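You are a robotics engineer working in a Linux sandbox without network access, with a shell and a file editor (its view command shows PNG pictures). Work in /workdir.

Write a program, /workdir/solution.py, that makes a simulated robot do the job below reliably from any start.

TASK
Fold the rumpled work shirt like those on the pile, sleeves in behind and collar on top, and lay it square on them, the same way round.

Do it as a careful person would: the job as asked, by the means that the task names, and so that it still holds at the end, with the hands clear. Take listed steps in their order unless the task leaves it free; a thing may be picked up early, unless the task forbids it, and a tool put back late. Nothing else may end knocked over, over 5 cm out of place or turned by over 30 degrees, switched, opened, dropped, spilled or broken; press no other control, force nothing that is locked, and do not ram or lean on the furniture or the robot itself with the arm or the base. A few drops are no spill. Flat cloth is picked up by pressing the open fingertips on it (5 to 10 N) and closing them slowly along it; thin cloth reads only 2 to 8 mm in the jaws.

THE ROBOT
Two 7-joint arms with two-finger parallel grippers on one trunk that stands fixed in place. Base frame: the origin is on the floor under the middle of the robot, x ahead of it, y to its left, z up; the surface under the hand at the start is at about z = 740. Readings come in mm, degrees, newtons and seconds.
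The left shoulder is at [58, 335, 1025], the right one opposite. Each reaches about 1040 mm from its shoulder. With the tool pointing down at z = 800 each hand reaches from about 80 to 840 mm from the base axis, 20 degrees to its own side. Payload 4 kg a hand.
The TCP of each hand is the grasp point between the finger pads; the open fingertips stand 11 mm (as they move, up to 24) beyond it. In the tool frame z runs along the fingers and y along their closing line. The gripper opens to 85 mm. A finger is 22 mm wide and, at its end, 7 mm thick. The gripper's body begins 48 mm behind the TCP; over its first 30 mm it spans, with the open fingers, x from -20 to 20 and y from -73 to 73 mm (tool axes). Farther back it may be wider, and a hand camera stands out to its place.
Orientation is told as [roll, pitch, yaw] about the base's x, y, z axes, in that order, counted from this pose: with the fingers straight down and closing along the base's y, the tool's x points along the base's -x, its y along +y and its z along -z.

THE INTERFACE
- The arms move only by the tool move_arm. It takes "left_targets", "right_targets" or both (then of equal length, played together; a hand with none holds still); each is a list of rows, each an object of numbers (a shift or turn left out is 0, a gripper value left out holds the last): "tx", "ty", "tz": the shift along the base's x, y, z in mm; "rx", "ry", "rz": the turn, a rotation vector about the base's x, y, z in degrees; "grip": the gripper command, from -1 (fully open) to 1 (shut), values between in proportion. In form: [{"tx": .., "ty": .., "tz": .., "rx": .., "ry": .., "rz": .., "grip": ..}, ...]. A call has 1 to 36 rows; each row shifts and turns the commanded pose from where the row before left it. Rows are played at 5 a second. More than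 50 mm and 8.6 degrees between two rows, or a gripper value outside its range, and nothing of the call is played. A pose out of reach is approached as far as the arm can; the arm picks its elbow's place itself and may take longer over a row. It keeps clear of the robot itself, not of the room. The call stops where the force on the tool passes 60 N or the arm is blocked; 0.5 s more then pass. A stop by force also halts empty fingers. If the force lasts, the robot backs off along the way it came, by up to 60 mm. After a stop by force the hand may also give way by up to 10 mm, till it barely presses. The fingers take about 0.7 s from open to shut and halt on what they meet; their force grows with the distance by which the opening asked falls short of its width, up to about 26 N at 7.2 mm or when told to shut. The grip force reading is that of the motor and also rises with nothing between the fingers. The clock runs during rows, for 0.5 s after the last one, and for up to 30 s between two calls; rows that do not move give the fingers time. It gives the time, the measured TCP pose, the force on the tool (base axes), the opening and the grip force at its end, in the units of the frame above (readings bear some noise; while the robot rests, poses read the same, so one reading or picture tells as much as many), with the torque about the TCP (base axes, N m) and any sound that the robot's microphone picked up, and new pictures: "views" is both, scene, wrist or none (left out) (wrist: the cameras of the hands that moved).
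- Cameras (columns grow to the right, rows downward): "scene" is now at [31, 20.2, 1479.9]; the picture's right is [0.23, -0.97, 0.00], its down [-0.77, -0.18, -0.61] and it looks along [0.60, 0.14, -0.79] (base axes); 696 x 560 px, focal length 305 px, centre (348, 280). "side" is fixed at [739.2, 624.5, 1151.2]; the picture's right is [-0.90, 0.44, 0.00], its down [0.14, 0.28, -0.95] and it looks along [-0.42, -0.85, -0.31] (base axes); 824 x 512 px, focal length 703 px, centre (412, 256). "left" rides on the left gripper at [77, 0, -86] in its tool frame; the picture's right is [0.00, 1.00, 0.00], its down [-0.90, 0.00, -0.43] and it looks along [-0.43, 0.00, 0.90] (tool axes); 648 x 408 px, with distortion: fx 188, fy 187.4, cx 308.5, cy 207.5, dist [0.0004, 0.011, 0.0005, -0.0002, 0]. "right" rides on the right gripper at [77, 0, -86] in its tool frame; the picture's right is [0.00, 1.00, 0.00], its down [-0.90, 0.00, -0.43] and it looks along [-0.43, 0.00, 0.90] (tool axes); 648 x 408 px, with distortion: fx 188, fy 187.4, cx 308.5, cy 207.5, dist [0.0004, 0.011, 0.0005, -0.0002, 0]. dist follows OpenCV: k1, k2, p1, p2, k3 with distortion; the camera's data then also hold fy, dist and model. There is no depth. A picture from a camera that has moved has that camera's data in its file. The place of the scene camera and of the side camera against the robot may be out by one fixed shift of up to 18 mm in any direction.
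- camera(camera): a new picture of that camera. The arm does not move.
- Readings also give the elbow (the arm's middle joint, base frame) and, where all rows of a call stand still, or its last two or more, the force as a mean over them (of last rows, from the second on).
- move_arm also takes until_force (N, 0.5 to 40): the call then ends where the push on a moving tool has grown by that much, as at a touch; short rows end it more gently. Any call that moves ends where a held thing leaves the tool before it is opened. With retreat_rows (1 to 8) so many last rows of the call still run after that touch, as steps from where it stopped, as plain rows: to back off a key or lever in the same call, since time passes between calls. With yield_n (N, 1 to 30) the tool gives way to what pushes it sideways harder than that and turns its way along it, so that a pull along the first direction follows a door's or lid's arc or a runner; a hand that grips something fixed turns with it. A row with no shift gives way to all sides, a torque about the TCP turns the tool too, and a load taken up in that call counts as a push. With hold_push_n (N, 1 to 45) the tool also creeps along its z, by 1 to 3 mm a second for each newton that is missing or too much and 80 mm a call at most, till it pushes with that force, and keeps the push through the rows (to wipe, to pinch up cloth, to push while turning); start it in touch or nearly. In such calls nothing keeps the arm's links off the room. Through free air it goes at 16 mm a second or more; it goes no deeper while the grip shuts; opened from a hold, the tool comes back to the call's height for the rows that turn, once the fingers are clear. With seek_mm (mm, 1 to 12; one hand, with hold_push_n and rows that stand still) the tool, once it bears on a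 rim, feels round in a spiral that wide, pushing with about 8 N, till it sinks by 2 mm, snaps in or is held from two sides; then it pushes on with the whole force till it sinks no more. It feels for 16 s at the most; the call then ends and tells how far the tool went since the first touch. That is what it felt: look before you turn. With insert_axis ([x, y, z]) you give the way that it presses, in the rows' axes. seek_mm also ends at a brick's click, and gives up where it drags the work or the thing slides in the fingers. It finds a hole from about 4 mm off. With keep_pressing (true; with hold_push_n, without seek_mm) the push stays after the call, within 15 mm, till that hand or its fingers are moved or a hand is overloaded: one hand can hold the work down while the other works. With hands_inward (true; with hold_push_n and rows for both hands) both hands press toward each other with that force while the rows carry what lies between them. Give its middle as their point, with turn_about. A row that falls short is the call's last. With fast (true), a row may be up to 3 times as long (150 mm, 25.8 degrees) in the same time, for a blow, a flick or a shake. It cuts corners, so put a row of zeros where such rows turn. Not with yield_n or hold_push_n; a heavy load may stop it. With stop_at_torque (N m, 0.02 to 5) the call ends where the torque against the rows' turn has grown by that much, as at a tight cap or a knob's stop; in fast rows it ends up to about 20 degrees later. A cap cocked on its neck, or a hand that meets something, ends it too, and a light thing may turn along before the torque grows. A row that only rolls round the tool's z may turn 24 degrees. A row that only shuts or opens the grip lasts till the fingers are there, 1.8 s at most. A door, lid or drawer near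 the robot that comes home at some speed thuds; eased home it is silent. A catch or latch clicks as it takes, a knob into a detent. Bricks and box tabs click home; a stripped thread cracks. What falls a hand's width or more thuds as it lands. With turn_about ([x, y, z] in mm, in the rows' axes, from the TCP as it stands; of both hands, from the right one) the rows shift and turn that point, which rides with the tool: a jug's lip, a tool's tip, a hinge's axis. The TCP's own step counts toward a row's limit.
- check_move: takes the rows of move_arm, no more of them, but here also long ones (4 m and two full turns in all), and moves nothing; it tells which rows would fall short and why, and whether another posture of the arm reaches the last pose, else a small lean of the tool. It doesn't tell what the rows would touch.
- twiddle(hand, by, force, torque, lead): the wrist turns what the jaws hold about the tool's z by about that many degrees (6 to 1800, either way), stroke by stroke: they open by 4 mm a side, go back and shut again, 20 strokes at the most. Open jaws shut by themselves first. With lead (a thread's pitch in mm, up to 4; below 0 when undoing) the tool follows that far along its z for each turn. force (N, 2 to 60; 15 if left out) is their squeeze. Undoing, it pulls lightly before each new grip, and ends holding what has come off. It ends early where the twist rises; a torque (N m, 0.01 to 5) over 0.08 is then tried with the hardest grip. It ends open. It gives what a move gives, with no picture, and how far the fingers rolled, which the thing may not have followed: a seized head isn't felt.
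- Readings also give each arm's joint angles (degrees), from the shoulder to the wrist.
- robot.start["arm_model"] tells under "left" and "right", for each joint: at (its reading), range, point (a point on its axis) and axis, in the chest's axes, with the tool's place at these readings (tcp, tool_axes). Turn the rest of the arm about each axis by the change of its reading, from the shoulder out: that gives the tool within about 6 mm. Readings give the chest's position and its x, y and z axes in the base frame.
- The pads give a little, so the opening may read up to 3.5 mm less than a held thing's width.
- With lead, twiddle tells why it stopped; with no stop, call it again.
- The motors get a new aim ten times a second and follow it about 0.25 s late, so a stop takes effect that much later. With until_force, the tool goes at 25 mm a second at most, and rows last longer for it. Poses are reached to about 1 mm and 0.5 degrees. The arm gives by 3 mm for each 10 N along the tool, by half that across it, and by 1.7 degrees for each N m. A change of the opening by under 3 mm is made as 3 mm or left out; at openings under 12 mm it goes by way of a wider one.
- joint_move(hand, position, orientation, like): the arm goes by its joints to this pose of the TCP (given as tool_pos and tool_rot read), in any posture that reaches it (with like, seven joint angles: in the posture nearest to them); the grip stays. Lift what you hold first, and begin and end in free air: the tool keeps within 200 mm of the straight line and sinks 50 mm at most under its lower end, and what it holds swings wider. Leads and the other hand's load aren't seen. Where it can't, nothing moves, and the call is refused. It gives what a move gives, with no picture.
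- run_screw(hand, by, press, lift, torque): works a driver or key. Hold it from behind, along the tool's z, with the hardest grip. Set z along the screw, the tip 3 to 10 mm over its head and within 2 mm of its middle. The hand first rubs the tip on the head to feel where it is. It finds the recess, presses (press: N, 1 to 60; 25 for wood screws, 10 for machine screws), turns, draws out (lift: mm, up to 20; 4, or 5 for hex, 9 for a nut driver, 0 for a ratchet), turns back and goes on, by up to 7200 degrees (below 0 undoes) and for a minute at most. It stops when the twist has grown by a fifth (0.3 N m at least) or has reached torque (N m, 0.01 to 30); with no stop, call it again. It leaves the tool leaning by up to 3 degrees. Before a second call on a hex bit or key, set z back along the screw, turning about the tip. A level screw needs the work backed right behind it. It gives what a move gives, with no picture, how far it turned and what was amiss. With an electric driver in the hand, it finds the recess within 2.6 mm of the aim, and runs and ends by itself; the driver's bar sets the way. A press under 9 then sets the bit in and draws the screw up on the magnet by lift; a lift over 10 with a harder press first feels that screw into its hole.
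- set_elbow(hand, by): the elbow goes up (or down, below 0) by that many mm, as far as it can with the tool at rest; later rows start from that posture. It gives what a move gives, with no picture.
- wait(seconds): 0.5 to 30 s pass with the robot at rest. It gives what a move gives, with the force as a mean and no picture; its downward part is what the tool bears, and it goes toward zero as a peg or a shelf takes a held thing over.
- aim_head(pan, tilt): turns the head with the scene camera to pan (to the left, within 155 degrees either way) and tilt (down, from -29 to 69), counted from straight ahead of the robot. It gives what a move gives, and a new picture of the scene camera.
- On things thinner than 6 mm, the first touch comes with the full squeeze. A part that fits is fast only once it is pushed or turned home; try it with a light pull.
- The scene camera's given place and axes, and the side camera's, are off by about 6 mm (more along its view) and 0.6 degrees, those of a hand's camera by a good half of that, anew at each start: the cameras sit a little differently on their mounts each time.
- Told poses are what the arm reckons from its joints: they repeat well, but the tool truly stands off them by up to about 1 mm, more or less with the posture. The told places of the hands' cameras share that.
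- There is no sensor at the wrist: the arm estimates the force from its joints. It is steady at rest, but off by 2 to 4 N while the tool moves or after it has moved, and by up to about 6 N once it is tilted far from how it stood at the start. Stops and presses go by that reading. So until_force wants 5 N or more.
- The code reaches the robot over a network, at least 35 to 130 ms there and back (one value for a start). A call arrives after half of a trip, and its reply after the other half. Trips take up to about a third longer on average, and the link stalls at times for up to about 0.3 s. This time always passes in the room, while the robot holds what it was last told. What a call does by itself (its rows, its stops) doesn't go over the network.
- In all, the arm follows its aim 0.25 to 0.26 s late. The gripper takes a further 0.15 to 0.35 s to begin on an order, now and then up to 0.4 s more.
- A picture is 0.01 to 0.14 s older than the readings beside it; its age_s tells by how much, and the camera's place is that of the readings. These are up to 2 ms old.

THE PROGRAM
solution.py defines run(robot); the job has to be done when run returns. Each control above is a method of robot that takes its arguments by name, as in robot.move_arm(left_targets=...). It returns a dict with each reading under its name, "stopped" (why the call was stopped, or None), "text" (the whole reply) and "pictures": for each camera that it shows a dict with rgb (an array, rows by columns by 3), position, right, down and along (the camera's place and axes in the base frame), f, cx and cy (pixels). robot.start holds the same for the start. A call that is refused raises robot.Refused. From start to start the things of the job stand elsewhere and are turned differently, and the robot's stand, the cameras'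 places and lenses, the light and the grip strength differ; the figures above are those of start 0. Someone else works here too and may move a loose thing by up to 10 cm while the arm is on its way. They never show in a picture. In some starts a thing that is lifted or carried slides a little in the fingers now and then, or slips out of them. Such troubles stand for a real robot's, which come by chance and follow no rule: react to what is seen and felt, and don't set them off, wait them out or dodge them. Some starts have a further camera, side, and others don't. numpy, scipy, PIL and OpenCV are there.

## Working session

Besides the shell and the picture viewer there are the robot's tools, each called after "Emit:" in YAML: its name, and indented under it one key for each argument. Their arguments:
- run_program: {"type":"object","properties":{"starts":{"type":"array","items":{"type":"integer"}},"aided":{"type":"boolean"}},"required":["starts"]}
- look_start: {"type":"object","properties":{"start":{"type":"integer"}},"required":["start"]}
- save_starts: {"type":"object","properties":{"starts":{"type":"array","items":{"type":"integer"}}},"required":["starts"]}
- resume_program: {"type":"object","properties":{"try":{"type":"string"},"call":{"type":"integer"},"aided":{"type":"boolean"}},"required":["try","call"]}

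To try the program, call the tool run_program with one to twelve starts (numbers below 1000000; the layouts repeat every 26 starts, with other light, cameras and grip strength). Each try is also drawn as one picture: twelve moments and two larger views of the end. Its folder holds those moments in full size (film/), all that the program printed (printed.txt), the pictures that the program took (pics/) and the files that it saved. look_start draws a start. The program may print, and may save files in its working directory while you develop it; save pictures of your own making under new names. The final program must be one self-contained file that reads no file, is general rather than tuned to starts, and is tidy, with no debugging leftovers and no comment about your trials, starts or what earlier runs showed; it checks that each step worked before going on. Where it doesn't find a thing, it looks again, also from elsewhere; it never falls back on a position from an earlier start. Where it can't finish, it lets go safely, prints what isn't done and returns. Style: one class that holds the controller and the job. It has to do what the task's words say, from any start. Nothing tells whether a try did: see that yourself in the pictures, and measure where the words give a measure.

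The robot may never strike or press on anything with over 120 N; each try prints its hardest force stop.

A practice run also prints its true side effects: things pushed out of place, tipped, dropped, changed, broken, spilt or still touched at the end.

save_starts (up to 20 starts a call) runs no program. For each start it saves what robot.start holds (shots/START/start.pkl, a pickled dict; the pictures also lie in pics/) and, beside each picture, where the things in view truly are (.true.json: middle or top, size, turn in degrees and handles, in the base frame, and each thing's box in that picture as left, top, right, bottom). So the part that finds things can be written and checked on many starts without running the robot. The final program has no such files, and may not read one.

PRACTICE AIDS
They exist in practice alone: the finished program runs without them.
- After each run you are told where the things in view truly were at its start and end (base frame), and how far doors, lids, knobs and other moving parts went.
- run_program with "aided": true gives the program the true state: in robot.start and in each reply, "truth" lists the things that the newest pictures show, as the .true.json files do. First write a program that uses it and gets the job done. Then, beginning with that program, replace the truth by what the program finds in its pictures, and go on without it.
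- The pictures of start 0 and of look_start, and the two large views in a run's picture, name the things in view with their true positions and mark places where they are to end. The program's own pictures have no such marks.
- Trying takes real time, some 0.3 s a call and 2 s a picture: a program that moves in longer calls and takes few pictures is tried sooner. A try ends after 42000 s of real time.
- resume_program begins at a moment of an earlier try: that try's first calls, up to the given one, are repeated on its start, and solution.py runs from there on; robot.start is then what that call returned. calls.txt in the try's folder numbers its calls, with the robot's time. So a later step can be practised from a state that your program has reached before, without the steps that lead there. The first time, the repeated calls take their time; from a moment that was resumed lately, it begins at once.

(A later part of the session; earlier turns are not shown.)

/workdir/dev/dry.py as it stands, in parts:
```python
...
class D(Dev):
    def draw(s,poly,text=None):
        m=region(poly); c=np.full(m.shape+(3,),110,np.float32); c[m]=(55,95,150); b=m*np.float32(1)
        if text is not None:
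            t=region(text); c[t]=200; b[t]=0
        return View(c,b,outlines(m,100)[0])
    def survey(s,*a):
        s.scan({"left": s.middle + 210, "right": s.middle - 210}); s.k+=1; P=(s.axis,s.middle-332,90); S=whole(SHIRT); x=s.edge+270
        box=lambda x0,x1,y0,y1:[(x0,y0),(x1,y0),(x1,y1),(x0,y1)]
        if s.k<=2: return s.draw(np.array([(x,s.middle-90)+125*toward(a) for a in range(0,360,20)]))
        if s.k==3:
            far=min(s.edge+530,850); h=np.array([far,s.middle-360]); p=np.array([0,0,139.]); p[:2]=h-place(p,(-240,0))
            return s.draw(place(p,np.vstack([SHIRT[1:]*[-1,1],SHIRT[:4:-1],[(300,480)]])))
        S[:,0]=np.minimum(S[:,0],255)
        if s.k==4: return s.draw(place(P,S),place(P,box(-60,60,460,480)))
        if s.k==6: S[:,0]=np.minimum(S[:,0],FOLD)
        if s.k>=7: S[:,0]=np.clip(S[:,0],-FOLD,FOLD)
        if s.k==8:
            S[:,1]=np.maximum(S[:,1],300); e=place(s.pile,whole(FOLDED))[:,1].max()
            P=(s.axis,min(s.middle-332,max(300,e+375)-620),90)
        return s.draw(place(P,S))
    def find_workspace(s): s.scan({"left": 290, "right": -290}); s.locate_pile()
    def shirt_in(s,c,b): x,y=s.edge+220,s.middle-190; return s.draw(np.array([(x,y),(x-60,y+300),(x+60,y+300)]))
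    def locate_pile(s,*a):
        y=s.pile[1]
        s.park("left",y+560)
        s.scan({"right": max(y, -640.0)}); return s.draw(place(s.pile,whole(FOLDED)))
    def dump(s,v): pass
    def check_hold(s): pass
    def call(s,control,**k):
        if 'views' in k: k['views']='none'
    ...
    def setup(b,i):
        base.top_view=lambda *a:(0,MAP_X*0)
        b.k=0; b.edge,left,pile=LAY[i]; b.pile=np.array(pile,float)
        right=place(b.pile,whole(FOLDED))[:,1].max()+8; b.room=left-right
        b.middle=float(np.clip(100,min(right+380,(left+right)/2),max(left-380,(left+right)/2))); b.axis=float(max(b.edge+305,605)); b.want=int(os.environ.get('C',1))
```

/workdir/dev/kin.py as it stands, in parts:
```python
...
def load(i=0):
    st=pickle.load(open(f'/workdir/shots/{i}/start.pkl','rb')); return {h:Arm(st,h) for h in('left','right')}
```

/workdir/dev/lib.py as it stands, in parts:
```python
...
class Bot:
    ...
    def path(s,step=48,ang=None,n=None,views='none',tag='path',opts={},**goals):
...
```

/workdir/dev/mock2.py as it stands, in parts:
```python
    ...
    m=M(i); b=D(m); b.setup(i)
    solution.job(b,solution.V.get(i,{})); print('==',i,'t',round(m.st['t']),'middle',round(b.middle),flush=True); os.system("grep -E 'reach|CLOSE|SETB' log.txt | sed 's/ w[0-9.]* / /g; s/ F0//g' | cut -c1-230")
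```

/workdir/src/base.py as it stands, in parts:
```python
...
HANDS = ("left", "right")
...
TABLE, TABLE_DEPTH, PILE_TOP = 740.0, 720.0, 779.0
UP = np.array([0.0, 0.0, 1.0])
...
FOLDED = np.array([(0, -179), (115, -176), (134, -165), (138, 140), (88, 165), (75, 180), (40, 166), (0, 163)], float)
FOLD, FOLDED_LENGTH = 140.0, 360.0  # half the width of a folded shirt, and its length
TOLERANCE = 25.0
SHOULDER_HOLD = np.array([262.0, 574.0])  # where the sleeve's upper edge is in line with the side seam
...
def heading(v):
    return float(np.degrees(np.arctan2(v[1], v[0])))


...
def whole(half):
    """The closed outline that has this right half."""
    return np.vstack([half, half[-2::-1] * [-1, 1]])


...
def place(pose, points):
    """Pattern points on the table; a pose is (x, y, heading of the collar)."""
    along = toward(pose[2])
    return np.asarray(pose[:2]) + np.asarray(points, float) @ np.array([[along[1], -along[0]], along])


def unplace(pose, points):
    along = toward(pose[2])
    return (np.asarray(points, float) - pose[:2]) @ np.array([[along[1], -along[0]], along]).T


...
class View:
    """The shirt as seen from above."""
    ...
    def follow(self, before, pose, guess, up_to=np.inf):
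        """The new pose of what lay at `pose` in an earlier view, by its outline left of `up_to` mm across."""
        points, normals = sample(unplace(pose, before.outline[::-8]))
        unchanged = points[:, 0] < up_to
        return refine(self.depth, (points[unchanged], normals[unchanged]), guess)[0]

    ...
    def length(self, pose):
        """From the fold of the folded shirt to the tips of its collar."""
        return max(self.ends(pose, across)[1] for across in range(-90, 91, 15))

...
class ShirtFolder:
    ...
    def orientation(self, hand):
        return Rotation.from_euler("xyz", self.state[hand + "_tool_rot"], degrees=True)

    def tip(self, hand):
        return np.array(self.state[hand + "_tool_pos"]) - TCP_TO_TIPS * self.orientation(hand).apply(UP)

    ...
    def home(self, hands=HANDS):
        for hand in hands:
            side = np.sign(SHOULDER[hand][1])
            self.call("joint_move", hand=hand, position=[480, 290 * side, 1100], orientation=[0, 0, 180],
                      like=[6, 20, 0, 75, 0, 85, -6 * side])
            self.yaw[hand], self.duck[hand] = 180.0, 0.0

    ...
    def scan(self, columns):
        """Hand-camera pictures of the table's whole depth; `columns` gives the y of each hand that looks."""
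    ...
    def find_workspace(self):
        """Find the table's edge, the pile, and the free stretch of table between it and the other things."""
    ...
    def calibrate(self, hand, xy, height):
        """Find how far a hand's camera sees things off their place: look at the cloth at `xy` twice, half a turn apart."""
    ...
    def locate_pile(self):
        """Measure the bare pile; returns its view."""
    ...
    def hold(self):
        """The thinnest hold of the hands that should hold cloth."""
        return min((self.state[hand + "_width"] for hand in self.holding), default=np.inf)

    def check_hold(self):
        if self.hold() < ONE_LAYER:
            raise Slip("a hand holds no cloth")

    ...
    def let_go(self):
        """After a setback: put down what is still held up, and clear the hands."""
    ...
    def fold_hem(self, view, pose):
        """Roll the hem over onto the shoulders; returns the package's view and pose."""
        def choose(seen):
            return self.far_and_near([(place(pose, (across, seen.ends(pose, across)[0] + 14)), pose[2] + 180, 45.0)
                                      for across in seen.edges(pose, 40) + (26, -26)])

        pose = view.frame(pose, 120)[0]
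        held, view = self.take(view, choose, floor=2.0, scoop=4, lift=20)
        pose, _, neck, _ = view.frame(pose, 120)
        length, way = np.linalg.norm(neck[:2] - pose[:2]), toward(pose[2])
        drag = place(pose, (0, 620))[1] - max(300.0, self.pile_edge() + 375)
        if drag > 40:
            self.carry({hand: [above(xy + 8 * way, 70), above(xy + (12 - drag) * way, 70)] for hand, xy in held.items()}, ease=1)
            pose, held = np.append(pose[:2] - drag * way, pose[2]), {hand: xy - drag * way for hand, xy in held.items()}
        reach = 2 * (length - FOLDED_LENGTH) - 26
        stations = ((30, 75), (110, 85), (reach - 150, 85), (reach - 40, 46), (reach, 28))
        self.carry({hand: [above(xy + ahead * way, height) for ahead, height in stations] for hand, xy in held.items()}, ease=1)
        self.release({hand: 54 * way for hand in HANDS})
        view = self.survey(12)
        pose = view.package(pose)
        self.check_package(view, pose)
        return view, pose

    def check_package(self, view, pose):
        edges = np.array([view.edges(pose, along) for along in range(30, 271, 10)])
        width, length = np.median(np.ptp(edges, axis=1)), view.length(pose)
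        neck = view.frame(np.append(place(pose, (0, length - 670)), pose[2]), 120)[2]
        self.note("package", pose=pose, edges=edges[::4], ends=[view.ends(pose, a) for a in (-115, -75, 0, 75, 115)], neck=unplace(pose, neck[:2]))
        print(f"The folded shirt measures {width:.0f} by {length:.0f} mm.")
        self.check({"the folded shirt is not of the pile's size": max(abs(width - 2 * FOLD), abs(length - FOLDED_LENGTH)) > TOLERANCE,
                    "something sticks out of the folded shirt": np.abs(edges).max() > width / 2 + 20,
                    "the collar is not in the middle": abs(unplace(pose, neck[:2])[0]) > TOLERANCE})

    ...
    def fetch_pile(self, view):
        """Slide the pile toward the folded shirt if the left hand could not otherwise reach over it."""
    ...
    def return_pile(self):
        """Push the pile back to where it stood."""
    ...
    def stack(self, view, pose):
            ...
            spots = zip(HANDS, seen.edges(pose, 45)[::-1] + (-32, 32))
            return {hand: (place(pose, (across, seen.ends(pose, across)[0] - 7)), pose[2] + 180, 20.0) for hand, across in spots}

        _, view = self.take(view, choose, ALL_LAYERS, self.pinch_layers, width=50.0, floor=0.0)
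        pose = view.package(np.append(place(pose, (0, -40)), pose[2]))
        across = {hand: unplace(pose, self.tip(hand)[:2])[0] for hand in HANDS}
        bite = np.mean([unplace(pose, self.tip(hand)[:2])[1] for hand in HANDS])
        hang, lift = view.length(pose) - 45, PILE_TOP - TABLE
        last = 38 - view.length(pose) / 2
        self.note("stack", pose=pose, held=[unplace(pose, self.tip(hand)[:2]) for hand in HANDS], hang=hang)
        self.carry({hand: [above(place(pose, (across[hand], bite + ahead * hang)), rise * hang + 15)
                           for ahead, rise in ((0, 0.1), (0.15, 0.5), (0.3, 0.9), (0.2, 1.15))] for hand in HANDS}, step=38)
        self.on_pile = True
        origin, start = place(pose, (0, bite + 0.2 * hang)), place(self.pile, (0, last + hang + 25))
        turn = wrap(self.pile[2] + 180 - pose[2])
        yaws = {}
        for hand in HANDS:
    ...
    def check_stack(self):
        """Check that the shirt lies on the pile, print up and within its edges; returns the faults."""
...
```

```bash
cd /workdir; sed -i 's/before.outline\[::-8\]/before.outline[::8]/' src/base.py; cat > /tmp/t.py <<'E'
import sys,pickle; sys.path.insert(0,'/workdir/src')
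from base import *
def V(r,n):
    d=np.load(f'/workdir/runs/{r}/view{n:03d}.npz'); return View(d['c'].astype(np.float32),d['b'].astype(np.float32),d['o'])
for r,a,b,c,d,pose in (('016_start1',70,80,93,141,(585,-315,85)),('016_start11',65,74,74,108,(590,-276,88.8)),('016_start22',78,85,85,130,(651,-372,86.8))):
    A,B,C,D=[V(r,n) for n in (a,b,c,d)]; pose=np.array(pose,float)
    print('self',(A.follow(A,pose,pose)-pose).round(1))
    p1=B.follow(A,pose,pose,90); print((p1-pose).round(1),(C.follow(B,p1,p1)-pose).round(1))
    S=ShirtFolder.__new__(ShirtFolder); S.strict=False; S.note=lambda w,**k:print(w,{a:np.round(b,2).tolist() for a,b in k.items()})
    S.pile={'1':np.array([665,-285,13.]),'11':np.array([457,-483,10.]),'22':np.array([665,-299,-8.])}[r.split('start')[1]]
    S.view_pile=lambda h:D; print(S.check_stack())
E
python3 /tmp/t.py
cat > src/devbot.py <<'E'
import sys,os,time,pickle,traceback; sys.path.insert(0,'/workdir/src')
import base
from base import *
def rnd(v):
    try: return np.round(np.array(v,float),3 if np.abs(np.array(v,float)).max()<1 else 1).tolist()
    except Exception: return v
class Quit(Exception): pass
class Dev(ShirtFolder):
    limit=7000
    def __init__(s,robot):
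        super().__init__(robot); s.f=open('log.txt','a'); s.n=0; s.t0=time.time(); s.truth=robot.start.get('truth'); base.print=lambda *a:s.log('PRINT',*a)
    def log(s,*a): print(*a,file=s.f,flush=True)
    def note(s,what,**k): s.log('   >>',what,*[f'{a}={rnd(b)}' for a,b in k.items()])
    def call(s,control,**k):
        if time.time()-s.t0>s.limit: s.log('QUIT'); raise Quit()
        r=super().call(control,**k); s.n+=1; st=s.state
        who=[x.name for x in traceback.extract_stack()[::-1]]; who=[w for w in who if w not in('play','glide','carry','call')][:2]
        rows=len(k.get('left_targets') or k.get('right_targets') or [])
        lean=lambda h:int(np.degrees(np.arccos(min(1,s.orientation(h).apply(UP)[2]))))
        s.log(f"#{s.n} [{st['t']:.1f}|{time.time()-s.t0:.0f}] {'<'.join(who)}({rows})",*[f"{h[0].upper()}{s.tip(h).round().astype(int).tolist()} w{st[h+'_width']} t{lean(h)} F{int(np.linalg.norm(st[h+'_wrist_force']))} j3,7:{int(st[h+'_joint angles'][2])},{int(st[h+'_joint angles'][6])}" for h in HANDS],r.get('stopped') or '',*[l[:200] for l in r.get('text','').split('\n') if 'reach' in l or 'sound' in l or 'CLOSE' in l])
        if r.get('truth') and r.get('pictures'): s.truth=r['truth']
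        return r
    def dump(s,v):
        np.savez_compressed(f'view{s.n:03d}.npz',c=np.clip(v.colours,0,255).astype(np.uint8),b=v.blue.astype(np.float16),o=v.outline)
        pickle.dump({k:x for k,x in s.__dict__.items() if k in('edge','middle','axis','room','pile','yaw','pile_home','bias','lays')},open(f'state{s.n:03d}.pkl','wb'))
        for t in s.truth or []:
            if 'rumpled' in t['name']: s.log('     T',np.array(t['own_corners']).astype(int).tolist(),'neck',np.array(t['neck']).astype(int).tolist(),t['lies_open'],t['top_z'])
    def carry(s,ways,**k):
        k.setdefault('views','scene'); return super().carry(ways,**k)
    def survey(s,*a):
        v=super().survey(*a); s.dump(v); return v
    def view_pile(s,*a):
        v=super().view_pile(*a); s.note('pile',pose=s.pile,true=[t['centre']+[t['yaw']+90] for t in s.truth or [] if 'folded' in t['name']])
        if s.on_pile: s.dump(v); s.true()
        return v
    def prepare(b):
        super().prepare(); b.note('ws',edge=b.edge,middle=b.middle,axis=b.axis,room=b.room)
        b.call('aim_head',pan=heading([550,b.middle-100]),tilt=42)
    def true(b):
        for t in b.truth or []:
            if 'rumpled' in t['name'] and any('folded' in q['name'] for q in b.truth):
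                P=max([q for q in b.truth if 'folded' in q['name']],key=lambda q:q['centre'][2]); P=np.array(P['centre'][:2]+[P['yaw']+90])
                b.note('true',corners=unplace(P,np.array(t['corners'])[:,:2]),centre=unplace(P,t['centre'][:2]),neck=unplace(P,t['neck'][:2]),own=unplace(P,np.array(t['own_corners'])[:,:2]),top=t['top_z']-779)
E
cat > solution.py <<'E'
import sys; sys.path.insert(0,'/workdir/src')
from devbot import *
V={}
def job(b,v={}):
    b.__dict__.update(v)
    try: b.run()
    except Quit: pass
def run(robot):
    job(Dev(robot))
E
python3 - <<'E'
s=open('/workdir/dev/dry.py').read()
s=s.replace('''    def locate_pile(s,*a):''','''    def view_pile(s,*a):''').replace('''s.scan({"right": max(y, -640.0)}); return s.draw(place(s.pile,whole(FOLDED)))''','''s.scan({"right": max(y, -640.0)}); return s.draw(place(s.pile,whole(FOLDED)),place(s.pile,[(-60,0),(60,0),(60,20),(-60,20)]))''')
s=s.replace("x,y=s.edge+220,s.middle-190; return s.draw(np.array([(x,y),(x-60,y+300),(x+60,y+300)]))","x,y=s.edge+310,min(s.middle-170,170)+130; return s.draw(np.array([(x,y),(x-60,y+300),(x+60,y+300)]))")
s=s.replace("    def check_hold(s): pass","    def check_hold(s): pass\n    def hold(s): return 8").replace("max(b.edge+305,605)","max(b.edge+305,595)")
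s=s.replace("np.maximum(S[:,1],300)","np.maximum(S[:,1],304)")
open('/workdir/dev/dry.py','w').write(s)
E
time python3 dev/mock2.py 2>&1 | cut -c1-200; grep PRINT /tmp/mock_start*/log.txt | cut -c1-150 | head -40
```

```text
self [0. 0. 0.]
[1.7 0.  0.4] [-8.  -0.2 -0.4]
placed {'edges': [[-141.53, 131.45], [-137.17, 127.26], [-142.41, 140.91], [-147.95, 148.11], [-131.01, 135.83]], 'ends': [[-185.27, 178.25], [-187.83, 189.94], [-185.13, 190.98], [-176.45, 198.47], [-176.75, 190.97]], 'print': [-16.26, 31.87], 'slant': -1.29, 'creases': 0.01}
On the pile it overhangs by 28 mm, and its print is 16 mm off the middle.
[]
self [0. 0. 0.]
[8.1 0.4 0.6] [8.1 0.4 0.6]
placed {'edges': [[-141.32, 140.09], [-143.19, 134.64], [-155.71, 136.02], [-158.39, 136.82], [-153.29, 140.4]], 'ends': [[-187.47, 183.04], [-184.22, 199.84], [-180.04, 199.74], [-175.75, 202.06], [-172.84, 184.58]], 'print': [-4.46, 21.43], 'slant': 2.67, 'creases': 0.03}
On the pile it overhangs by 35 mm, and its print is 4 mm off the middle.
['the shirt overhangs the pile']
self [0. 0. 0.]
[-0.2 -0.4 -0.1] [-0.2 -0.4 -0.1]
placed {'edges': [[-134.7, 250.26], [-132.53, 248.44], [-139.15, 251.17], [-137.9, 253.56], [-129.54, 254.83]], 'ends': [[-186.42, 169.39], [-190.48, 193.06], [-183.55, 188.38], [-174.96, 193.3], [-169.39, 180.2]], 'print': [24.74, 25.04], 'slant': 0.21, 'creases': 0.04}
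On the pile it overhangs by 115 mm, and its print is 25 mm off the middle.
['the shirt overhangs the pile']
== 1 t 261 middle 12
#83 [155.2|3] release<fold_hem(5) L[514, 283, 858] t6 j3,7:-19,27 R[741, 282, 858] t39 j3,7:1,-41  CLOSE 32 (4, 4, 2)
== 3 t 265 middle 62
#83 [154.8|3] fold_hem<fold_and_stack(13) L[553, 229, 768] t11 j3,7:-7,24 R[781, 229, 768] t37 j3,7:6,-35  CLOSE 37 (12, 4, 2)
#84 [156.4|3] release<fold_hem(5) L[553, 283, 858] t10 j3,7:-11,32 R[781, 283, 858] t46 j3,7:6,-37  CLOSE 25 (4, 4, 2)
#122 [233.8|3] approach<slide_pile(3) L[440, 310, 1075] t0 j3,7:1,-3 R[679, -35, 839] t13 j3,7:39,53  row 2 right out of reach row 0 17 3 [ 33.  76.  39.   8. -26. 103.  53.]
== 6 t 262 middle -138
#80 [150.0|2] approach<pinch(5) L[429, -413, 828] t40 j3,7:23,-36 R[710, -463, 847] t3 j3,7:2,15  CLOSE 15 (4, 1, 0)
#82 [153.8|2] pinch<take(6) L[482, -456, 768] t40 j3,7:-3,-47 R[710, -456, 762] t3 j3,7:1,15  CLOSE 25 (0, 1, 0)
#101 [185.0|3] approach<pinch_layers(3) L[667, -152, 842] t25 j3,7:8,-34 R[469, -173, 848] t14 j3,7:-28,1  CLOSE 2 (2, 2, 4)
#103 [188.4|3] pinch_layers<take(4) L[712, -149, 748] t25 j3,7:8,-33 R[479, -150, 746] t14 j3,7:-2,33  CLOSE 17 (0, 2, 4)
#104 [189.8|3] pinch_layers<take(4) L[719, -133, 752] t36 j3,7:17,-44 R[473, -133, 749] t26 j3,7:-19,48  CLOSE -7 (2, 1, 2)
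#105 [193.6|3] stack<fold_and_stack(16) L[717, -70, 1111] t30 j3,7:-6,-13 R[473, -71, 1111] t15 j3,7:29,-5  CLOSE 25 (0, 1, 2)
#107 [202.2|3] stack<fold_and_stack(16) L[404, -386, 799] t16 j3,7:6,-120 R[471, -622, 799] t0 j3,7:21,152  CLOSE j7 152
#108 [203.8|3] release<stack(5) L[369, -396, 889] t17 j3,7:6,-123 R[436, -632, 889] t0 j3,7:24,152  CLOSE j7 152
#109 [205.4|3] park<view_pile(5) L[440, 94, 1075] t0 j3,7:-3,-33 R[436, -632, 889] t0 j3,7:24,152  CLOSE j7 152
== 8 t 263 middle 12
#87 [163.6|2] release<fold_hem(5) L[482, 283, 858] t3 j3,7:-37,15 R[709, 282, 858] t35 j3,7:6,-41  CLOSE 38 (4, 4, 2)
#110 [207.8|3] release<stack(5) L[330, -443, 889] t23 j3,7:10,-122 R[401, -678, 889] t0 j3,7:19,151  CLOSE j7 151
#111 [209.4|3] park<view_pile(5) L[440, 50, 1075] t0 j3,7:1,-36 R[401, -678, 889] t0 j3,7:19,151  CLOSE j7 151
== 10 t 227 middle 403
== 18 t 225 middle 470
== 22 t 268 middle -38
#86 [161.6|3] release<fold_hem(5) L[557, 233, 858] t11 j3,7:-37,6 R[785, 233, 858] t40 j3,7:4,-36  CLOSE 31 (4, 4, 2)
#104 [191.8|3] approach<pinch_layers(4) L[744, -53, 843] t24 j3,7:6,-23 R[528, -79, 844] t22 j3,7:-12,6  CLOSE 40 (3, 2, 4)
#105 [193.2|3] pinch_layers<take(4) L[788, -49, 748] t24 j3,7:6,-22 R[555, -50, 747] t22 j3,7:-11,5  CLOSE 45 (0, 2, 4)
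#106 [194.6|3] pinch_layers<take(4) L[795, -33, 752] t34 j3,7:16,-33 R[549, -33, 751] t30 j3,7:-32,16  CLOSE 31 (2, 1, 2)
#107 [198.4|3] stack<fold_and_stack(16) L[794, 29, 1110] t33 j3,7:-5,-3 R[549, 29, 1110] t34 j3,7:7,-13  CLOSE 44 (0, 2, 4)
== 21 t 257 middle -32
#103 [186.8|3] pinch_layers<take(4) L[719, -27, 750] t28 j3,7:10,-30 R[473, -27, 750] t28 j3,7:-27,30  CLOSE 44 (2, 1, 2)
== 5 t 221 middle 404
== 11 t 216 middle 64
#80 [148.2|2] release<fold_hem(5) L[482, 282, 858] t3 j3,7:-31,19 R[709, 282, 858] t35 j3,7:7,-40  CLOSE 38 (4, 4, 2)
#93 [174.6|3] stack<fold_and_stack(16) L[298, -386, 799] t9 j3,7:7,-120 R[342, -628, 799] t0 j3,7:11,151  CLOSE j7 151
#94 [176.2|3] release<stack(5) L[263, -392, 889] t12 j3,7:7,-123 R[306, -635, 889] t0 j3,7:14,152  CLOSE j7 152
#95 [177.8|3] park<view_pile(5) L[440, 78, 1075] t0 j3,7:0,-33 R[306, -635, 889] t0 j3,7:14,152  CLOSE j7 152
== 25 t 227 middle 332
#84 [158.0|2] fold_hem<fold_and_stack(9) L[710, -275, 810] t33 j3,7:9,-39 R[482, -275, 810] t3 j3,7:-2,25  CLOSE 37 (8, 2, 4)
#85 [161.2|3] fold_hem<fold_and_stack(13) L[709, 248, 768] t0 j3,7:8,-3 R[482, 248, 768] t27 j3,7:1,-18  CLOSE 41 (0, 2, 4)
== 20 t 266 middle -88
#103 [190.4|3] approach<pinch_layers(4) L[699, -104, 844] t23 j3,7:8,-27 R[487, -126, 846] t18 j3,7:-13,12  CLOSE 35 (3, 2, 4)
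#104 [191.8|3] pinch_layers<take(4) L[740, -99, 747] t23 j3,7:8,-26 R[507, -100, 747] t18 j3,7:-12,12  CLOSE 42 (0, 2, 4)
#105 [193.2|3] pinch_layers<take(4) L[747, -83, 752] t34 j3,7:18,-37 R[501, -83, 750] t29 j3,7:-33,23  CLOSE 23 (2, 1, 2)
#106 [197.0|3] stack<fold_and_stack(16) L[746, -20, 1111] t30 j3,7:-4,-8 R[501, -21, 1110] t23 j3,7:11,-12  CLOSE 43 (0, 2, 4)
/tmp/mock_start1/log.txt:PRINT The folded shirt measures 280 by 354 mm.
/tmp/mock_start1/log.txt:PRINT On the pile it overhangs by 0 mm, and its print is 0 mm off the middle.
/tmp/mock_start1/log.txt:PRINT The shirt lies folded on the pile.
/tmp/mock_start10/log.txt:PRINT The folded shirt measures 280 by 354 mm.
/tmp/mock_start10/log.txt:PRINT On the pile it overhangs by 0 mm, and its print is 0 mm off the middle.
/tmp/mock_start10/log.txt:PRINT The shirt lies folded on the pile.
/tmp/mock_start11/log.txt:PRINT The folded shirt measures 280 by 354 mm.
/tmp/mock_start11/log.txt:PRINT On the pile it overhangs by 0 mm, and its print is 0 mm off the middle.
/tmp/mock_start11/log.txt:PRINT The shirt lies folded on the pile.
/tmp/mock_start18/log.txt:PRINT The folded shirt measures 280 by 354 mm.
/tmp/mock_start18/log.txt:PRINT On the pile it overhangs by -0 mm, and its print is 0 mm off the middle.
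/tmp/mock_start18/log.txt:PRINT The shirt lies folded on the pile.
/tmp/mock_start20/log.txt:PRINT The folded shirt measures 280 by 354 mm.
/tmp/mock_start20/log.txt:PRINT On the pile it overhangs by 0 mm, and its print is 0 mm off the middle.
/tmp/mock_start20/log.txt:PRINT The shirt lies folded on the pile.
/tmp/mock_start21/log.txt:PRINT The folded shirt measures 280 by 354 mm.
/tmp/mock_start21/log.txt:PRINT On the pile it overhangs by -0 mm, and its print is 1 mm off the middle.
/tmp/mock_start21/log.txt:PRINT The shirt lies folded on the pile.
/tmp/mock_start22/log.txt:PRINT The folded shirt measures 280 by 354 mm.
/tmp/mock_start22/log.txt:PRINT On the pile it overhangs by 0 mm, and its print is 1 mm off the middle.
/tmp/mock_start22/log.txt:PRINT The shirt lies folded on the pile.
/tmp/mock_start25/log.txt:PRINT The folded shirt measures 280 by 354 mm.
/tmp/mock_start25/log.txt:PRINT On the pile it overhangs by 0 mm, and its print is 1 mm off the middle.
/tmp/mock_start25/log.txt:PRINT The shirt lies folded on the pile.
/tmp/mock_start3/log.txt:PRINT The folded shirt measures 280 by 354 mm.
/tmp/mock_start3/log.txt:PRINT On the pile it overhangs by 0 mm, and its print is 1 mm off the middle.
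/tmp/mock_start3/log.txt:PRINT The shirt lies folded on the pile.
/tmp/mock_start5/log.txt:PRINT The folded shirt measures 280 by 354 mm.
/tmp/mock_start5/log.txt:PRINT On the pile it overhangs by -0 mm, and its print is 1 mm off the middle.
/tmp/mock_start5/log.txt:PRINT The shirt lies folded on the pile.
/tmp/mock_start6/log.txt:PRINT The folded shirt measures 280 by 354 mm.
/tmp/mock_start6/log.txt:PRINT On the pile it overhangs by -0 mm, and its print is 1 mm off the middle.
/tmp/mock_start6/log.txt:PRINT The shirt lies folded on the pile.
/tmp/mock_start8/log.txt:PRINT The folded shirt measures 280 by 354 mm.
/tmp/mock_start8/log.txt:PRINT On the pile it overhangs by 0 mm, and its print is 0 mm off the middle.
/tmp/mock_start8/log.txt:PRINT The shirt lies folded on the pile.
real	0m39.802s
user	0m37.935s
sys	0m0.799s
```

```bash
cd /workdir; python3 - <<'E'
s=open('src/base.py').read()
def rep(a,b,n=1):
    global s
    assert s.count(a)==n,(a,s.count(a)); s=s.replace(a,b)
rep("FOLD, FOLDED_LENGTH = 140.0, 360.0  # half the width of a folded shirt, and its length\n","FOLD, FOLDED_LENGTH = 140.0, 366.0  # half the width of a folded shirt, and its length\nGROWTH = 22.0  # a folded shirt gets this much longer by being hung from its fold\n")
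rep("reach = 2 * (length - FOLDED_LENGTH) - 26","reach = 2 * (length + GROWTH - FOLDED_LENGTH) - 32")
rep("abs(length - FOLDED_LENGTH)) > TOLERANCE","abs(length + GROWTH - FOLDED_LENGTH)) > TOLERANCE")
rep("last = 38 - view.length(pose) / 2","last = 45 - (view.length(pose) + GROWTH) / 2")
open('src/base.py','w').write(s)
s=open('dev/dry.py').read(); s=s.replace("S[:,1],304","S[:,1],316"); open('dev/dry.py','w').write(s)
E
cp solution.py dev/wrapper.py; cat > solution.py <<'E'
import sys; sys.path.insert(0,'/workdir/src')
from devbot import *
def run(robot):
    b=Dev(robot); b.home(); b.find_workspace(); b.calibrate("right", b.pile[:2], PILE_TOP - 6); v=b.survey(30)
    for k in range(4):
        try:
            b.fetch_pile(v); b.return_pile(); b.view_pile(770); v=b.survey(30)
        except Setback as e:
            b.log('SETBACK',e); b.let_go()
E
```

```text
(no output)
```

Emit:
run_program:
  starts: [22,20,6,3,9,12]
  aided: true

```text
start 22: the program ran to its end; ended at 279 s after 145 calls; force stops 0; side effects: none; picture: runs/017_start22/film.png
truly, at the start (base frame, mm): rumpled work shirt middle [666.0, -124.0, 785.0], its own corners (two of the hem, then the upper outer ends) [[670.0, -113.0, 795.0], [579.0, -117.0, 741.0], [647.0, -106.0, 741.0], [641.0, -247.0, 741.0]], the middle of its top edge [654.0, -161.0, 744.0], 13% lying open
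truly, at the end (base frame, mm): rumpled work shirt middle [666.0, -124.0, 785.0], its own corners (two of the hem, then the upper outer ends) [[670.0, -113.0, 795.0], [579.0, -117.0, 741.0], [647.0, -106.0, 741.0], [641.0, -247.0, 741.0]], the middle of its top edge [654.0, -161.0, 744.0], 13% lying open; boxed cell middle [618.0, 355.0, 750.0], turned 5.0 degrees
truly, parts that move: brown accessory box lid flap turns from 90 (shut) to 0 (open) degrees: 0 at the start, 0 to 0 on the way, 0 at the end

start 20: the program ran to its end; ended at 287 s after 138 calls; force stops 0; side effects: none; picture: runs/017_start20/film.png
truly, at the start (base frame, mm): rumpled work shirt middle [569.0, -90.0, 785.0], its own corners (two of the hem, then the upper outer ends) [[571.0, -79.0, 795.0], [484.0, -100.0, 741.0], [547.0, -75.0, 741.0], [568.0, -216.0, 741.0]], the middle of its top edge [565.0, -128.0, 744.0], 13% lying open; boxed cell middle [568.0, 305.0, 750.0], turned 5.0 degrees
truly, at the end (base frame, mm): rumpled work shirt middle [569.0, -90.0, 785.0], its own corners (two of the hem, then the upper outer ends) [[571.0, -79.0, 795.0], [484.0, -100.0, 741.0], [547.0, -75.0, 741.0], [568.0, -216.0, 741.0]], the middle of its top edge [565.0, -128.0, 744.0], 13% lying open; boxed cell middle [568.0, 305.0, 750.0], turned 5.0 degrees
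truly, parts that move: brown accessory box lid flap turns from 90 (shut) to 0 (open) degrees: 0 at the start, 0 to 0 on the way, 0 at the end; brown accessory box right lid wing turns from 90 (shut) to 0 (open) degrees: 0 at the start, 0 to 0 on the way, 0 at the end; brown accessory box lid turns from 90 (shut) to 0 (open) degrees: 0 at the start, 0 to 0 on the way, 0 at the end; brown accessory box left lid wing turns from 90 (shut) to 0 (open) degrees: 0 at the start, 0 to 0 on the way, 0 at the end

start 6: the program ran to its end; ended at 263 s after 132 calls; force stops 0; side effects: none; picture: runs/017_start6/film.png
truly, at the start (base frame, mm): rumpled work shirt middle [520.0, -155.0, 785.0], its own corners (two of the hem, then the upper outer ends) [[517.0, -143.0, 795.0], [443.0, -194.0, 741.0], [494.0, -149.0, 741.0], [563.0, -272.0, 741.0]], the middle of its top edge [529.0, -192.0, 744.0], 13% lying open; boxed cell middle [518.0, 255.0, 750.0], turned 5.0 degrees
truly, at the end (base frame, mm): rumpled work shirt middle [520.0, -155.0, 785.0], its own corners (two of the hem, then the upper outer ends) [[517.0, -143.0, 795.0], [443.0, -194.0, 741.0], [494.0, -149.0, 741.0], [563.0, -272.0, 741.0]], the middle of its top edge [529.0, -192.0, 744.0], 13% lying open; boxed cell middle [518.0, 255.0, 750.0], turned 5.0 degrees
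truly, parts that move: brown accessory box lid flap turns from 90 (shut) to 0 (open) degrees: 0 at the start, 0 to 0 on the way, 0 at the end; brown accessory box lid turns from 90 (shut) to 0 (open) degrees: 0 at the start, 0 to 0 on the way, 0 at the end; brown accessory box right lid wing turns from 90 (shut) to 0 (open) degrees: 0 at the start, 0 to 0 on the way, 0 at the end; brown accessory box left lid wing turns from 90 (shut) to 0 (open) degrees: 0 at the start, 0 to 0 on the way, 0 at the end

start 3: the program ran to its end; ended at 183 s after 94 calls; force stops 0; side effects: none; picture: runs/017_start3/film.png
truly, at the start (base frame, mm): rumpled work shirt middle [597.0, 32.0, 785.0], its own corners (two of the hem, then the upper outer ends) [[592.0, 43.0, 795.0], [528.0, -20.0, 741.0], [570.0, 33.0, 741.0], [661.0, -76.0, 741.0]], the middle of its top edge [613.0, -3.0, 744.0], 13% lying open; boxed cell middle [618.0, 455.0, 750.0], turned 5.0 degrees
truly, at the end (base frame, mm): rumpled work shirt middle [597.0, 32.0, 785.0], its own corners (two of the hem, then the upper outer ends) [[592.0, 43.0, 795.0], [528.0, -20.0, 741.0], [570.0, 33.0, 741.0], [661.0, -76.0, 741.0]], the middle of its top edge [613.0, -3.0, 744.0], 13% lying open; boxed cell middle [618.0, 455.0, 750.0], turned 5.0 degrees

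start 9: the program ran to its end; ended at 266 s after 124 calls; force stops 0; side effects: none; picture: runs/017_start9/film.png
truly, at the start (base frame, mm): rumpled work shirt middle [577.0, 66.0, 785.0], its own corners (two of the hem, then the upper outer ends) [[579.0, 78.0, 795.0], [491.0, 60.0, 741.0], [555.0, 82.0, 741.0], [571.0, -59.0, 741.0]], the middle of its top edge [571.0, 28.0, 744.0], 13% lying open; boxed cell middle [618.0, 455.0, 750.0], turned 5.0 degrees
truly, at the end (base frame, mm): rumpled work shirt middle [577.0, 66.0, 785.0], its own corners (two of the hem, then the upper outer ends) [[579.0, 78.0, 795.0], [491.0, 60.0, 741.0], [555.0, 82.0, 741.0], [571.0, -59.0, 741.0]], the middle of its top edge [571.0, 28.0, 744.0], 13% lying open; boxed cell middle [618.0, 455.0, 750.0], turned 5.0 degrees

start 12: the program ran to its end; ended at 262 s after 125 calls; force stops 0; side effects: none; picture: runs/017_start12/film.png
truly, at the start (base frame, mm): rumpled work shirt middle [556.0, -23.0, 785.0], its own corners (two of the hem, then the upper outer ends) [[554.0, -11.0, 795.0], [478.0, -61.0, 741.0], [530.0, -17.0, 741.0], [597.0, -141.0, 741.0]], the middle of its top edge [564.0, -61.0, 744.0], 13% lying open; boxed cell middle [618.0, 455.0, 750.0], turned 5.0 degrees
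truly, at the end (base frame, mm): rumpled work shirt middle [556.0, -23.0, 785.0], its own corners (two of the hem, then the upper outer ends) [[554.0, -11.0, 795.0], [478.0, -61.0, 741.0], [530.0, -17.0, 741.0], [597.0, -141.0, 741.0]], the middle of its top edge [564.0, -61.0, 744.0], 13% lying open; boxed cell middle [618.0, 455.0, 750.0], turned 5.0 degrees
```

```bash
cd /workdir; for s in 22 20 6 3 9 12; do echo == $s; grep -E "down|true=|SETB|width|returned|slide_pile.*reach" runs/017_start$s/log.txt | sed 's/\.0\b//g; s/, /,/g; s/   >> //' | awk '/^down/{split($0,a,"off="); printf "off%s ",a[2]; next} /^pile pose/{split($0,a,"true="); if(a[2]!=p) printf "\n%s ",a[2]; p=a[2]; next} {printf "%s ",$0}'; echo; done | cut -c1-250
```

```text
== 22

[[649,-758,769,-8],[652,-768,749,-11]] off[-0.438,-0.156,0.337] off[0.326,-0.223,0.485] 
[[658,-507,769,-8],[656,-549,749,-9]] pile width edges=[-137.8,162.6] off[-0.574,0.12,-0.372] off[0.7,1.1,0.2] 
[[646,-755,769,-8],[646,-764,749,-9]] returned pose=[644.2,-753.7,-7.5] home=[647.8,-758.9,-8.1] off[0.994,0.315,0.054] off[-0.974,0.189,-0.519] 
[[650,-482,769,-7],[649,-500,749,-7]] pile width edges=[-137.2,138.9] off[-0.315,-0.077,-0.562] off[0.428,0.419,0.279] 
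[[643,-753,769,-8],[642,-763,749,-9]] returned pose=[641,-751.6,-8.1] home=[647.8,-758.9,-8.1] off[-0.219,0.02,-0.437] off[-0.197,-0.004,-0.006] 
[[649,-482,769,-7],[647,-500,749,-8]] pile width edges=[-138.4,137.9] off[0.446,0.455,0.828] off[0.271,-0.708,0.318] 
[[642,-752,769,-9],[640,-762,749,-9]] returned pose=[641.7,-750.5,-8.8] home=[647.8,-758.9,-8.1] off[0.045,-0.145,0.499] off[-0.038,-0.158,-0.477] 
[[647,-485,769,-8],[644,-502,749,-8]] pile width edges=[-138.3,138.9] off[-0.597,0.089,-0.982] off[0.016,-0.074,0.508] 
[[644,-753,769,-9],[641,-763,749,-9]] returned pose=[642.8,-751,-8.7] home=[647.8,-758.9,-8.1] 
== 20

[[615,-733,769,-5],[619,-747,749,-8]] off[0.361,0.175,-0.519] off[-1.3,-0.8,-0.7] 
[[613,-446,769,-3],[618,-457,749,-5]] pile width edges=[-138.8,137.5] off[-0.838,-0.02,-0.572] off[0.392,0.067,0.728] 
[[609,-732,769,-4],[613,-742,749,-6]] returned pose=[608.5,-731.9,-3.8] home=[614.5,-735.1,-5.4] off[-0.331,0.322,-0.028] off[0.3,-0.2,1.2] 
[[602,-441,769,0],[608,-448,749,-3]] pile width edges=[-139.2,136.9] off[-0.38,0.347,-0.582] off[0.231,-0.171,0.418] 
[[604,-731,769,-4],[608,-741,749,-6]] returned pose=[604.2,-731.1,-3.5] home=[614.5,-735.1,-5.4] off[0.03,0.079,-0.229] off[-0.596,0.871,0.097] 
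[[598,-443,769,0],[603,-450,749,-3]] pile width edges=[-139.1,136.9] off[-0.1,2.2,-0.8] off[0.658,-0.255,-0.572] 
[[600,-732,769,-4],[605,-742,749,-6]] returned pose=[599.5,-732.3,-3.9] home=[614.5,-735.1,-5.4] off[0.247,-0.523,-0.28] off[-0.46,0.434,-0.189] 
[[597,-441,769,-1],[602,-450,749,-4]] pile width edges=[-139.7,136.7] off[1.1,1.4,0.6] off[-0.63,-0.688,-0.752] 
[[604,-730,769,-4],[608,-740,749,-6]] returned pose=[603,-731.1,-4] home=[614.5,-735.1,-5.4] 
== 6

[[574,-761,769,19],[578,-770,749,17]] off[-0.7,-1.6,1.9] off[0.067,-0.058,-0.394] 
[[560,-522,769,21],[563,-534,749,19]] pile width edges=[-137.7,135.7] off[-0.9,1.4,-0.2] off[-0.342,0.301,-0.212] 
[[578,-758,769,20],[582,-765,749,19]] returned pose=[581.1,-755.3,20.2] home=[577.9,-761.1,19.3] off[-1.1,-2,-0.3] off[0.565,-0.624,0.229] 
[[566,-526,769,21],[569,-536,749,20]] pile width edges=[-138.1,136.1] off[-0.602,0.677,-0.462] off[0.115,0.082,0.289] 
[[579,-756,769,19],[582,-764,749,19]] returned pose=[582.7,-753.4,19.4] home=[577.9,-761.1,19.3] off[0.424,-0.108,-0.72] off[-0.7,-0.5,1.1] 
[[567,-523,769,19],[571,-533,749,19]] pile width edges=[-137.9,136] off[0.457,0.819,-0.082] off[-0.276,0.847,0.308] 
[[580,-757,769,19],[584,-765,749,19]] returned pose=[583.5,-753.5,18.9] home=[577.9,-761.1,19.3] off[-0.321,0.069,-0.533] off[0.202,0.691,0.061] 
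[[570,-519,769,18],[574,-530,749,19]] pile width edges=[-137.2,136.7] off[-0.957,-0.559,-0.392] off[0.382,0.287,0.698] 
[[580,-756,769,18],[584,-765,749,18]] returned pose=[584.4,-753.5,17.9] home=[577.9,-761.1,19.3] 
== 3

[[701,-650,769,-9],[704,-659,749,-12]] off[-0.591,0.512,-0.911] off[-1,-1.7,-0.5] 
[[699,-321,769,-6],[701,-338,749,-9]] pile width edges=[-135.6,138] off[0.009,-0.429,0.128] off[0.467,0.007,0.218] 
[[692,-648,769,-8],[695,-657,749,-10]] returned pose=[689,-650.6,-8] home=[698.8,-651.9,-9] SETBACK the arms were stopped (stopped in row 2 (right hand): the arm was blocked; the commanded pose is now the measured one) SETBACK the arms were stopped (
[[691,-316,769,-6],[693,-334,749,-7]] pile width edges=[-136.1,138] off[-0.2,1.1,0.1] off[-0.512,-0.269,-0.262] 
[[688,-647,769,-8],[690,-656,749,-10]] returned pose=[685.3,-648.7,-8.3] home=[698.8,-651.9,-9] 
== 9

[[662,-569,769,-7],[665,-581,749,-10]] off[0.098,0.379,-0.794] off[0.365,-0.655,0.858] 
[[659,-289,769,-4],[664,-302,749,-6]] pile width edges=[-135.7,135.4] off[0.45,0.468,0.318] off[-0.213,0.452,0.048] 
[[653,-567,769,-6],[657,-579,749,-8]] returned pose=[653,-569,-5.6] home=[658.7,-570.3,-6.8] off[-0.382,-0.028,-0.885] off[-0.302,0.18,-0.304] 
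[[648,-290,769,-2],[653,-299,749,-5]] pile width edges=[-136.3,136] off[-0.004,-0.62,-0.362] off[0.173,0.203,0.928] 
[[649,-566,769,-5],[652,-578,749,-8]] returned pose=[650,-568.7,-5] home=[658.7,-570.3,-6.8] off[-0.3,-0,-1.1] off[1,0,1.7] 
[[642,-289,769,-1],[647,-297,749,-4]] pile width edges=[-135.9,136.2] off[-0.2,1.2,-0.1] off[0.084,-0.015,-0.111] 
[[644,-567,769,-5],[647,-578,749,-8]] returned pose=[645.3,-568.7,-4.8] home=[658.7,-570.3,-6.8] off[0.474,0.078,-0.918] off[-0.526,-0.947,0.949] 
[[640,-292,769,-2],[645,-299,749,-5]] pile width edges=[-137.2,135.3] off[0.3,1.5,-0.2] off[-0.76,-0.132,0.028] 
[[648,-567,769,-5],[652,-578,749,-8]] returned pose=[647.8,-569.6,-4.7] home=[658.7,-570.3,-6.8] 
== 12

[[620,-601,769,-11],[622,-609,749,-13]] off[-0.378,0.079,-0.461] off[-0.499,-0.486,-0.158] 
[[620,-369,769,-8],[623,-380,749,-10]] pile width edges=[-138.7,137.7] off[0.757,-0.428,-0.142] off[-0.791,0.152,-0.121] 
[[613,-600,769,-9],[616,-607,749,-11]] returned pose=[612.3,-601.3,-8.5] home=[617.1,-603.1,-10.6] off[-0.452,0.005,-0.296] off[-0.69,-0.051,-0.385] 
[[610,-366,769,-6],[613,-377,749,-8]] pile width edges=[-137.3,137.9] off[0.428,0.451,-0.162] off[-0.265,0.226,0.888] 
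[[606,-600,769,-9],[608,-606,749,-12]] returned pose=[604.9,-601.8,-8.8] home=[617.1,-603.1,-10.6] off[-0.555,-0.215,0.144] off[0.331,0.294,0.215] 
[[603,-368,769,-6],[606,-377,749,-9]] pile width edges=[-138.9,137.2] off[0.318,0.625,0.388] off[-0.297,0.587,-0.562] 
[[609,-603,769,-9],[611,-609,749,-12]] returned pose=[607.1,-604.6,-8.6] home=[617.1,-603.1,-10.6] off[0.075,0.164,-0.898] off[-0.241,0.027,0.515] 
[[606,-365,769,-5],[609,-375,749,-8]] pile width edges=[-137.8,137.4] off[-0.3,1.7,-0.3] off[-0.276,-0.23,-0.692] 
[[606,-600,769,-8],[608,-607,749,-11]] returned pose=[604.1,-602.2,-7.9] home=[617.1,-603.1,-10.6] 
```

```bash
cd /workdir; grep -B6 -A3 "blocked" runs/017_start3/log.txt | cut -c1-260 | head -50; grep -E "slide_pile" runs/017_start22/log.txt | head -16 | cut -c1-200
```

```text
     T [[592, 43, 795], [528, -20, 741], [570, 33, 741], [661, -76, 741]] neck [613, -3, 744] 0.13 873.0
#45 [97.0|198] scan<view_pile(4) L[514, 279, 1074] w85.2 t0 F1 j3,7:-3,-7 R[511, -641, 1075] w85.2 t0 F0 j3,7:8,37 
#46 [98.2|201] scan<view_pile(2) L[513, 280, 1074] w85.2 t0 F0 j3,7:-3,-7 R[730, -638, 1075] w85.2 t20 F2 j3,7:7,26 
   >> pile pose=[689.0, -650.6, -8.0] true=[[692.0, -648.0, 769.0, -8.0], [695.0, -657.0, 749.0, -10.0]]
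#47 [101.3|205] approach<slide_pile(5) L[513, 280, 1074] w85.2 t0 F0 j3,7:-3,-7 R[729, -639, 1076] w64.0 t20 F2 j3,7:33,-65 
#48 [102.7|207] raise_elbows<approach(0) L[513, 280, 1074] w85.2 t0 F0 j3,7:-3,-7 R[729, -639, 1076] w64.4 t20 F1 j3,7:22,-67  right hand out of reach, approached as far as the arm can: row 1
#49 [104.3|210] approach<slide_pile(2) L[514, 280, 1074] w85.2 t0 F1 j3,7:-3,-7 R[679, -789, 798] w64.0 t28 F3 j3,7:33,-69 stopped in row 2 (right hand): the arm was blocked; the commanded pose is now the measured one
SETBACK the arms were stopped (stopped in row 2 (right hand): the arm was blocked; the commanded pose is now the measured one)
#50 [106.4|213] let_go<run(1) L[512, 280, 1075] w50.4 t0 F1 j3,7:-3,-7 R[683, -789, 812] w64.0 t29 F2 j3,7:33,-69 
#51 [107.6|215] let_go<run(1) L[512, 280, 1075] w50.4 t0 F1 j3,7:-3,-7 R[683, -788, 812] w50.1 t29 F2 j3,7:33,-69 
#52 [109.9|219] let_go<run(4) L[512, 280, 1075] w50.4 t0 F0 j3,7:-3,-7 R[658, -771, 1011] w50.1 t16 F1 j3,7:19,-56 
--
#55 [116.6|232] scan<view_pile(3) L[480, 290, 1078] w50.4 t0 F1 j3,7:-3,-6 R[513, -639, 1076] w85.2 t0 F1 j3,7:15,39 
#56 [117.7|235] scan<view_pile(2) L[480, 290, 1078] w50.4 t0 F1 j3,7:-3,-6 R[728, -640, 1075] w85.2 t20 F3 j3,7:14,28 
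#57 [118.5|236] raise_elbows<scan(0) L[480, 290, 1078] w50.4 t0 F1 j3,7:-3,-6 R[730, -639, 1075] w85.2 t21 F1 j3,7:14,28  right hand out of reach, approached as far as the arm can: row 1
   >> pile pose=[690.4, -649.7, -7.7] true=[[692.0, -648.0, 769.0, -8.0], [695.0, -657.0, 749.0, -10.0]]
#58 [121.7|242] approach<slide_pile(5) L[480, 290, 1078] w50.4 t0 F2 j3,7:-3,-6 R[729, -641, 1074] w64.4 t21 F3 j3,7:35,-64 
#59 [123.1|244] raise_elbows<approach(0) L[480, 290, 1078] w50.4 t0 F2 j3,7:-3,-6 R[728, -642, 1074] w64.4 t21 F2 j3,7:22,-67  right hand out of reach, approached as far as the arm can: row 1
#60 [124.7|248] approach<slide_pile(2) L[481, 290, 1078] w50.4 t0 F1 j3,7:-3,-6 R[676, -789, 790] w64.0 t28 F4 j3,7:33,-69 stopped in row 2 (right hand): the arm was blocked; the commanded pose is now the measured one
SETBACK the arms were stopped (stopped in row 2 (right hand): the arm was blocked; the commanded pose is now the measured one)
#61 [125.4|249] let_go<run(1) L[480, 290, 1078] w50.4 t0 F2 j3,7:-3,-6 R[682, -789, 810] w64.0 t29 F2 j3,7:33,-69 
#62 [126.6|251] let_go<run(1) L[480, 290, 1078] w50.4 t0 F2 j3,7:-3,-6 R[682, -789, 810] w50.1 t29 F2 j3,7:33,-69 
#63 [128.0|254] let_go<run(4) L[480, 290, 1078] w50.4 t0 F1 j3,7:-3,-6 R[657, -772, 1010] w50.1 t15 F1 j3,7:19,-56 
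#22 [57.9|103] approach<slide_pile(5) L[732, 172, 1075] w85.1 t18 F1 j3,7:0,-15 R[514, -643, 1075] w64.0 t0 F1 j3,7:41,-49 
#24 [61.5|109] approach<slide_pile(3) L[732, 172, 1076] w85.1 t18 F1 j3,7:0,-15 R[634, -905, 845] w64.5 t29 F2 j3,7:16,-62 
#26 [64.0|113] slide_pile<fetch_pile(4) L[732, 172, 1075] w85.1 t18 F1 j3,7:0,-15 R[647, -955, 752] w64.5 t30 F0 j3,7:15,-61 
#27 [65.2|116] slide_pile<fetch_pile(2) L[732, 171, 1075] w85.1 t18 F1 j3,7:0,-15 R[648, -935, 750] w64.5 t28 F2 j3,7:16,-62 
#28 [70.2|132] slide_pile<fetch_pile(22) L[732, 171, 1075] w85.1 t18 F1 j3,7:0,-15 R[647, -684, 886] w63.1 t0 F1 j3,7:6,-65 
#35 [82.4|156] approach<slide_pile(5) L[732, 171, 1075] w85.1 t18 F1 j3,7:0,-15 R[516, -513, 1075] w64.0 t0 F1 j3,7:63,-52 
#37 [85.7|162] approach<slide_pile(3) L[732, 171, 1076] w85.1 t18 F1 j3,7:0,-15 R[669, -291, 843] w64.0 t15 F1 j3,7:30,-99 
#39 [88.3|167] slide_pile<return_pile(4) L[732, 171, 1075] w85.1 t18 F2 j3,7:0,-15 R[665, -317, 740] w64.0 t15 F1 j3,7:22,-101 
#40 [90.1|171] slide_pile<return_pile(2) L[732, 171, 1075] w85.1 t18 F2 j3,7:0,-15 R[665, -336, 741] w64.0 t15 F0 j3,7:22,-99 
#41 [95.7|186] slide_pile<return_pile(21) L[732, 171, 1075] w85.1 t18 F2 j3,7:0,-15 R[655, -570, 890] w64.0 t15 F1 j3,7:22,-78 
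#54 [117.1|229] approach<slide_pile(5) L[731, 172, 1077] w85.1 t18 F0 j3,7:0,-15 R[517, -639, 1075] w64.0 t0 F1 j3,7:33,-52 
#56 [119.9|234] approach<slide_pile(3) L[731, 173, 1077] w85.1 t18 F0 j3,7:0,-15 R[633, -899, 843] w64.0 t29 F1 j3,7:29,-57 
#58 [122.8|239] slide_pile<fetch_pile(4) L[731, 172, 1077] w85.1 t18 F0 j3,7:0,-15 R[644, -951, 750] w64.0 t30 F2 j3,7:20,-60 
#59 [123.9|242] slide_pile<fetch_pile(2) L[731, 173, 1077] w85.1 t18 F0 j3,7:0,-15 R[642, -932, 748] w64.0 t28 F0 j3,7:21,-62 
#60 [128.9|259] slide_pile<fetch_pile(22) L[731, 172, 1077] w85.1 t18 F0 j3,7:0,-15 R[643, -684, 888] w64.0 t0 F1 j3,7:9,-64 
#67 [140.7|287] approach<slide_pile(5) L[731, 172, 1077] w85.1 t18 F1 j3,7:0,-15 R[516, -485, 1075] w64.0 t0 F2 j3,7:53,-58 
```

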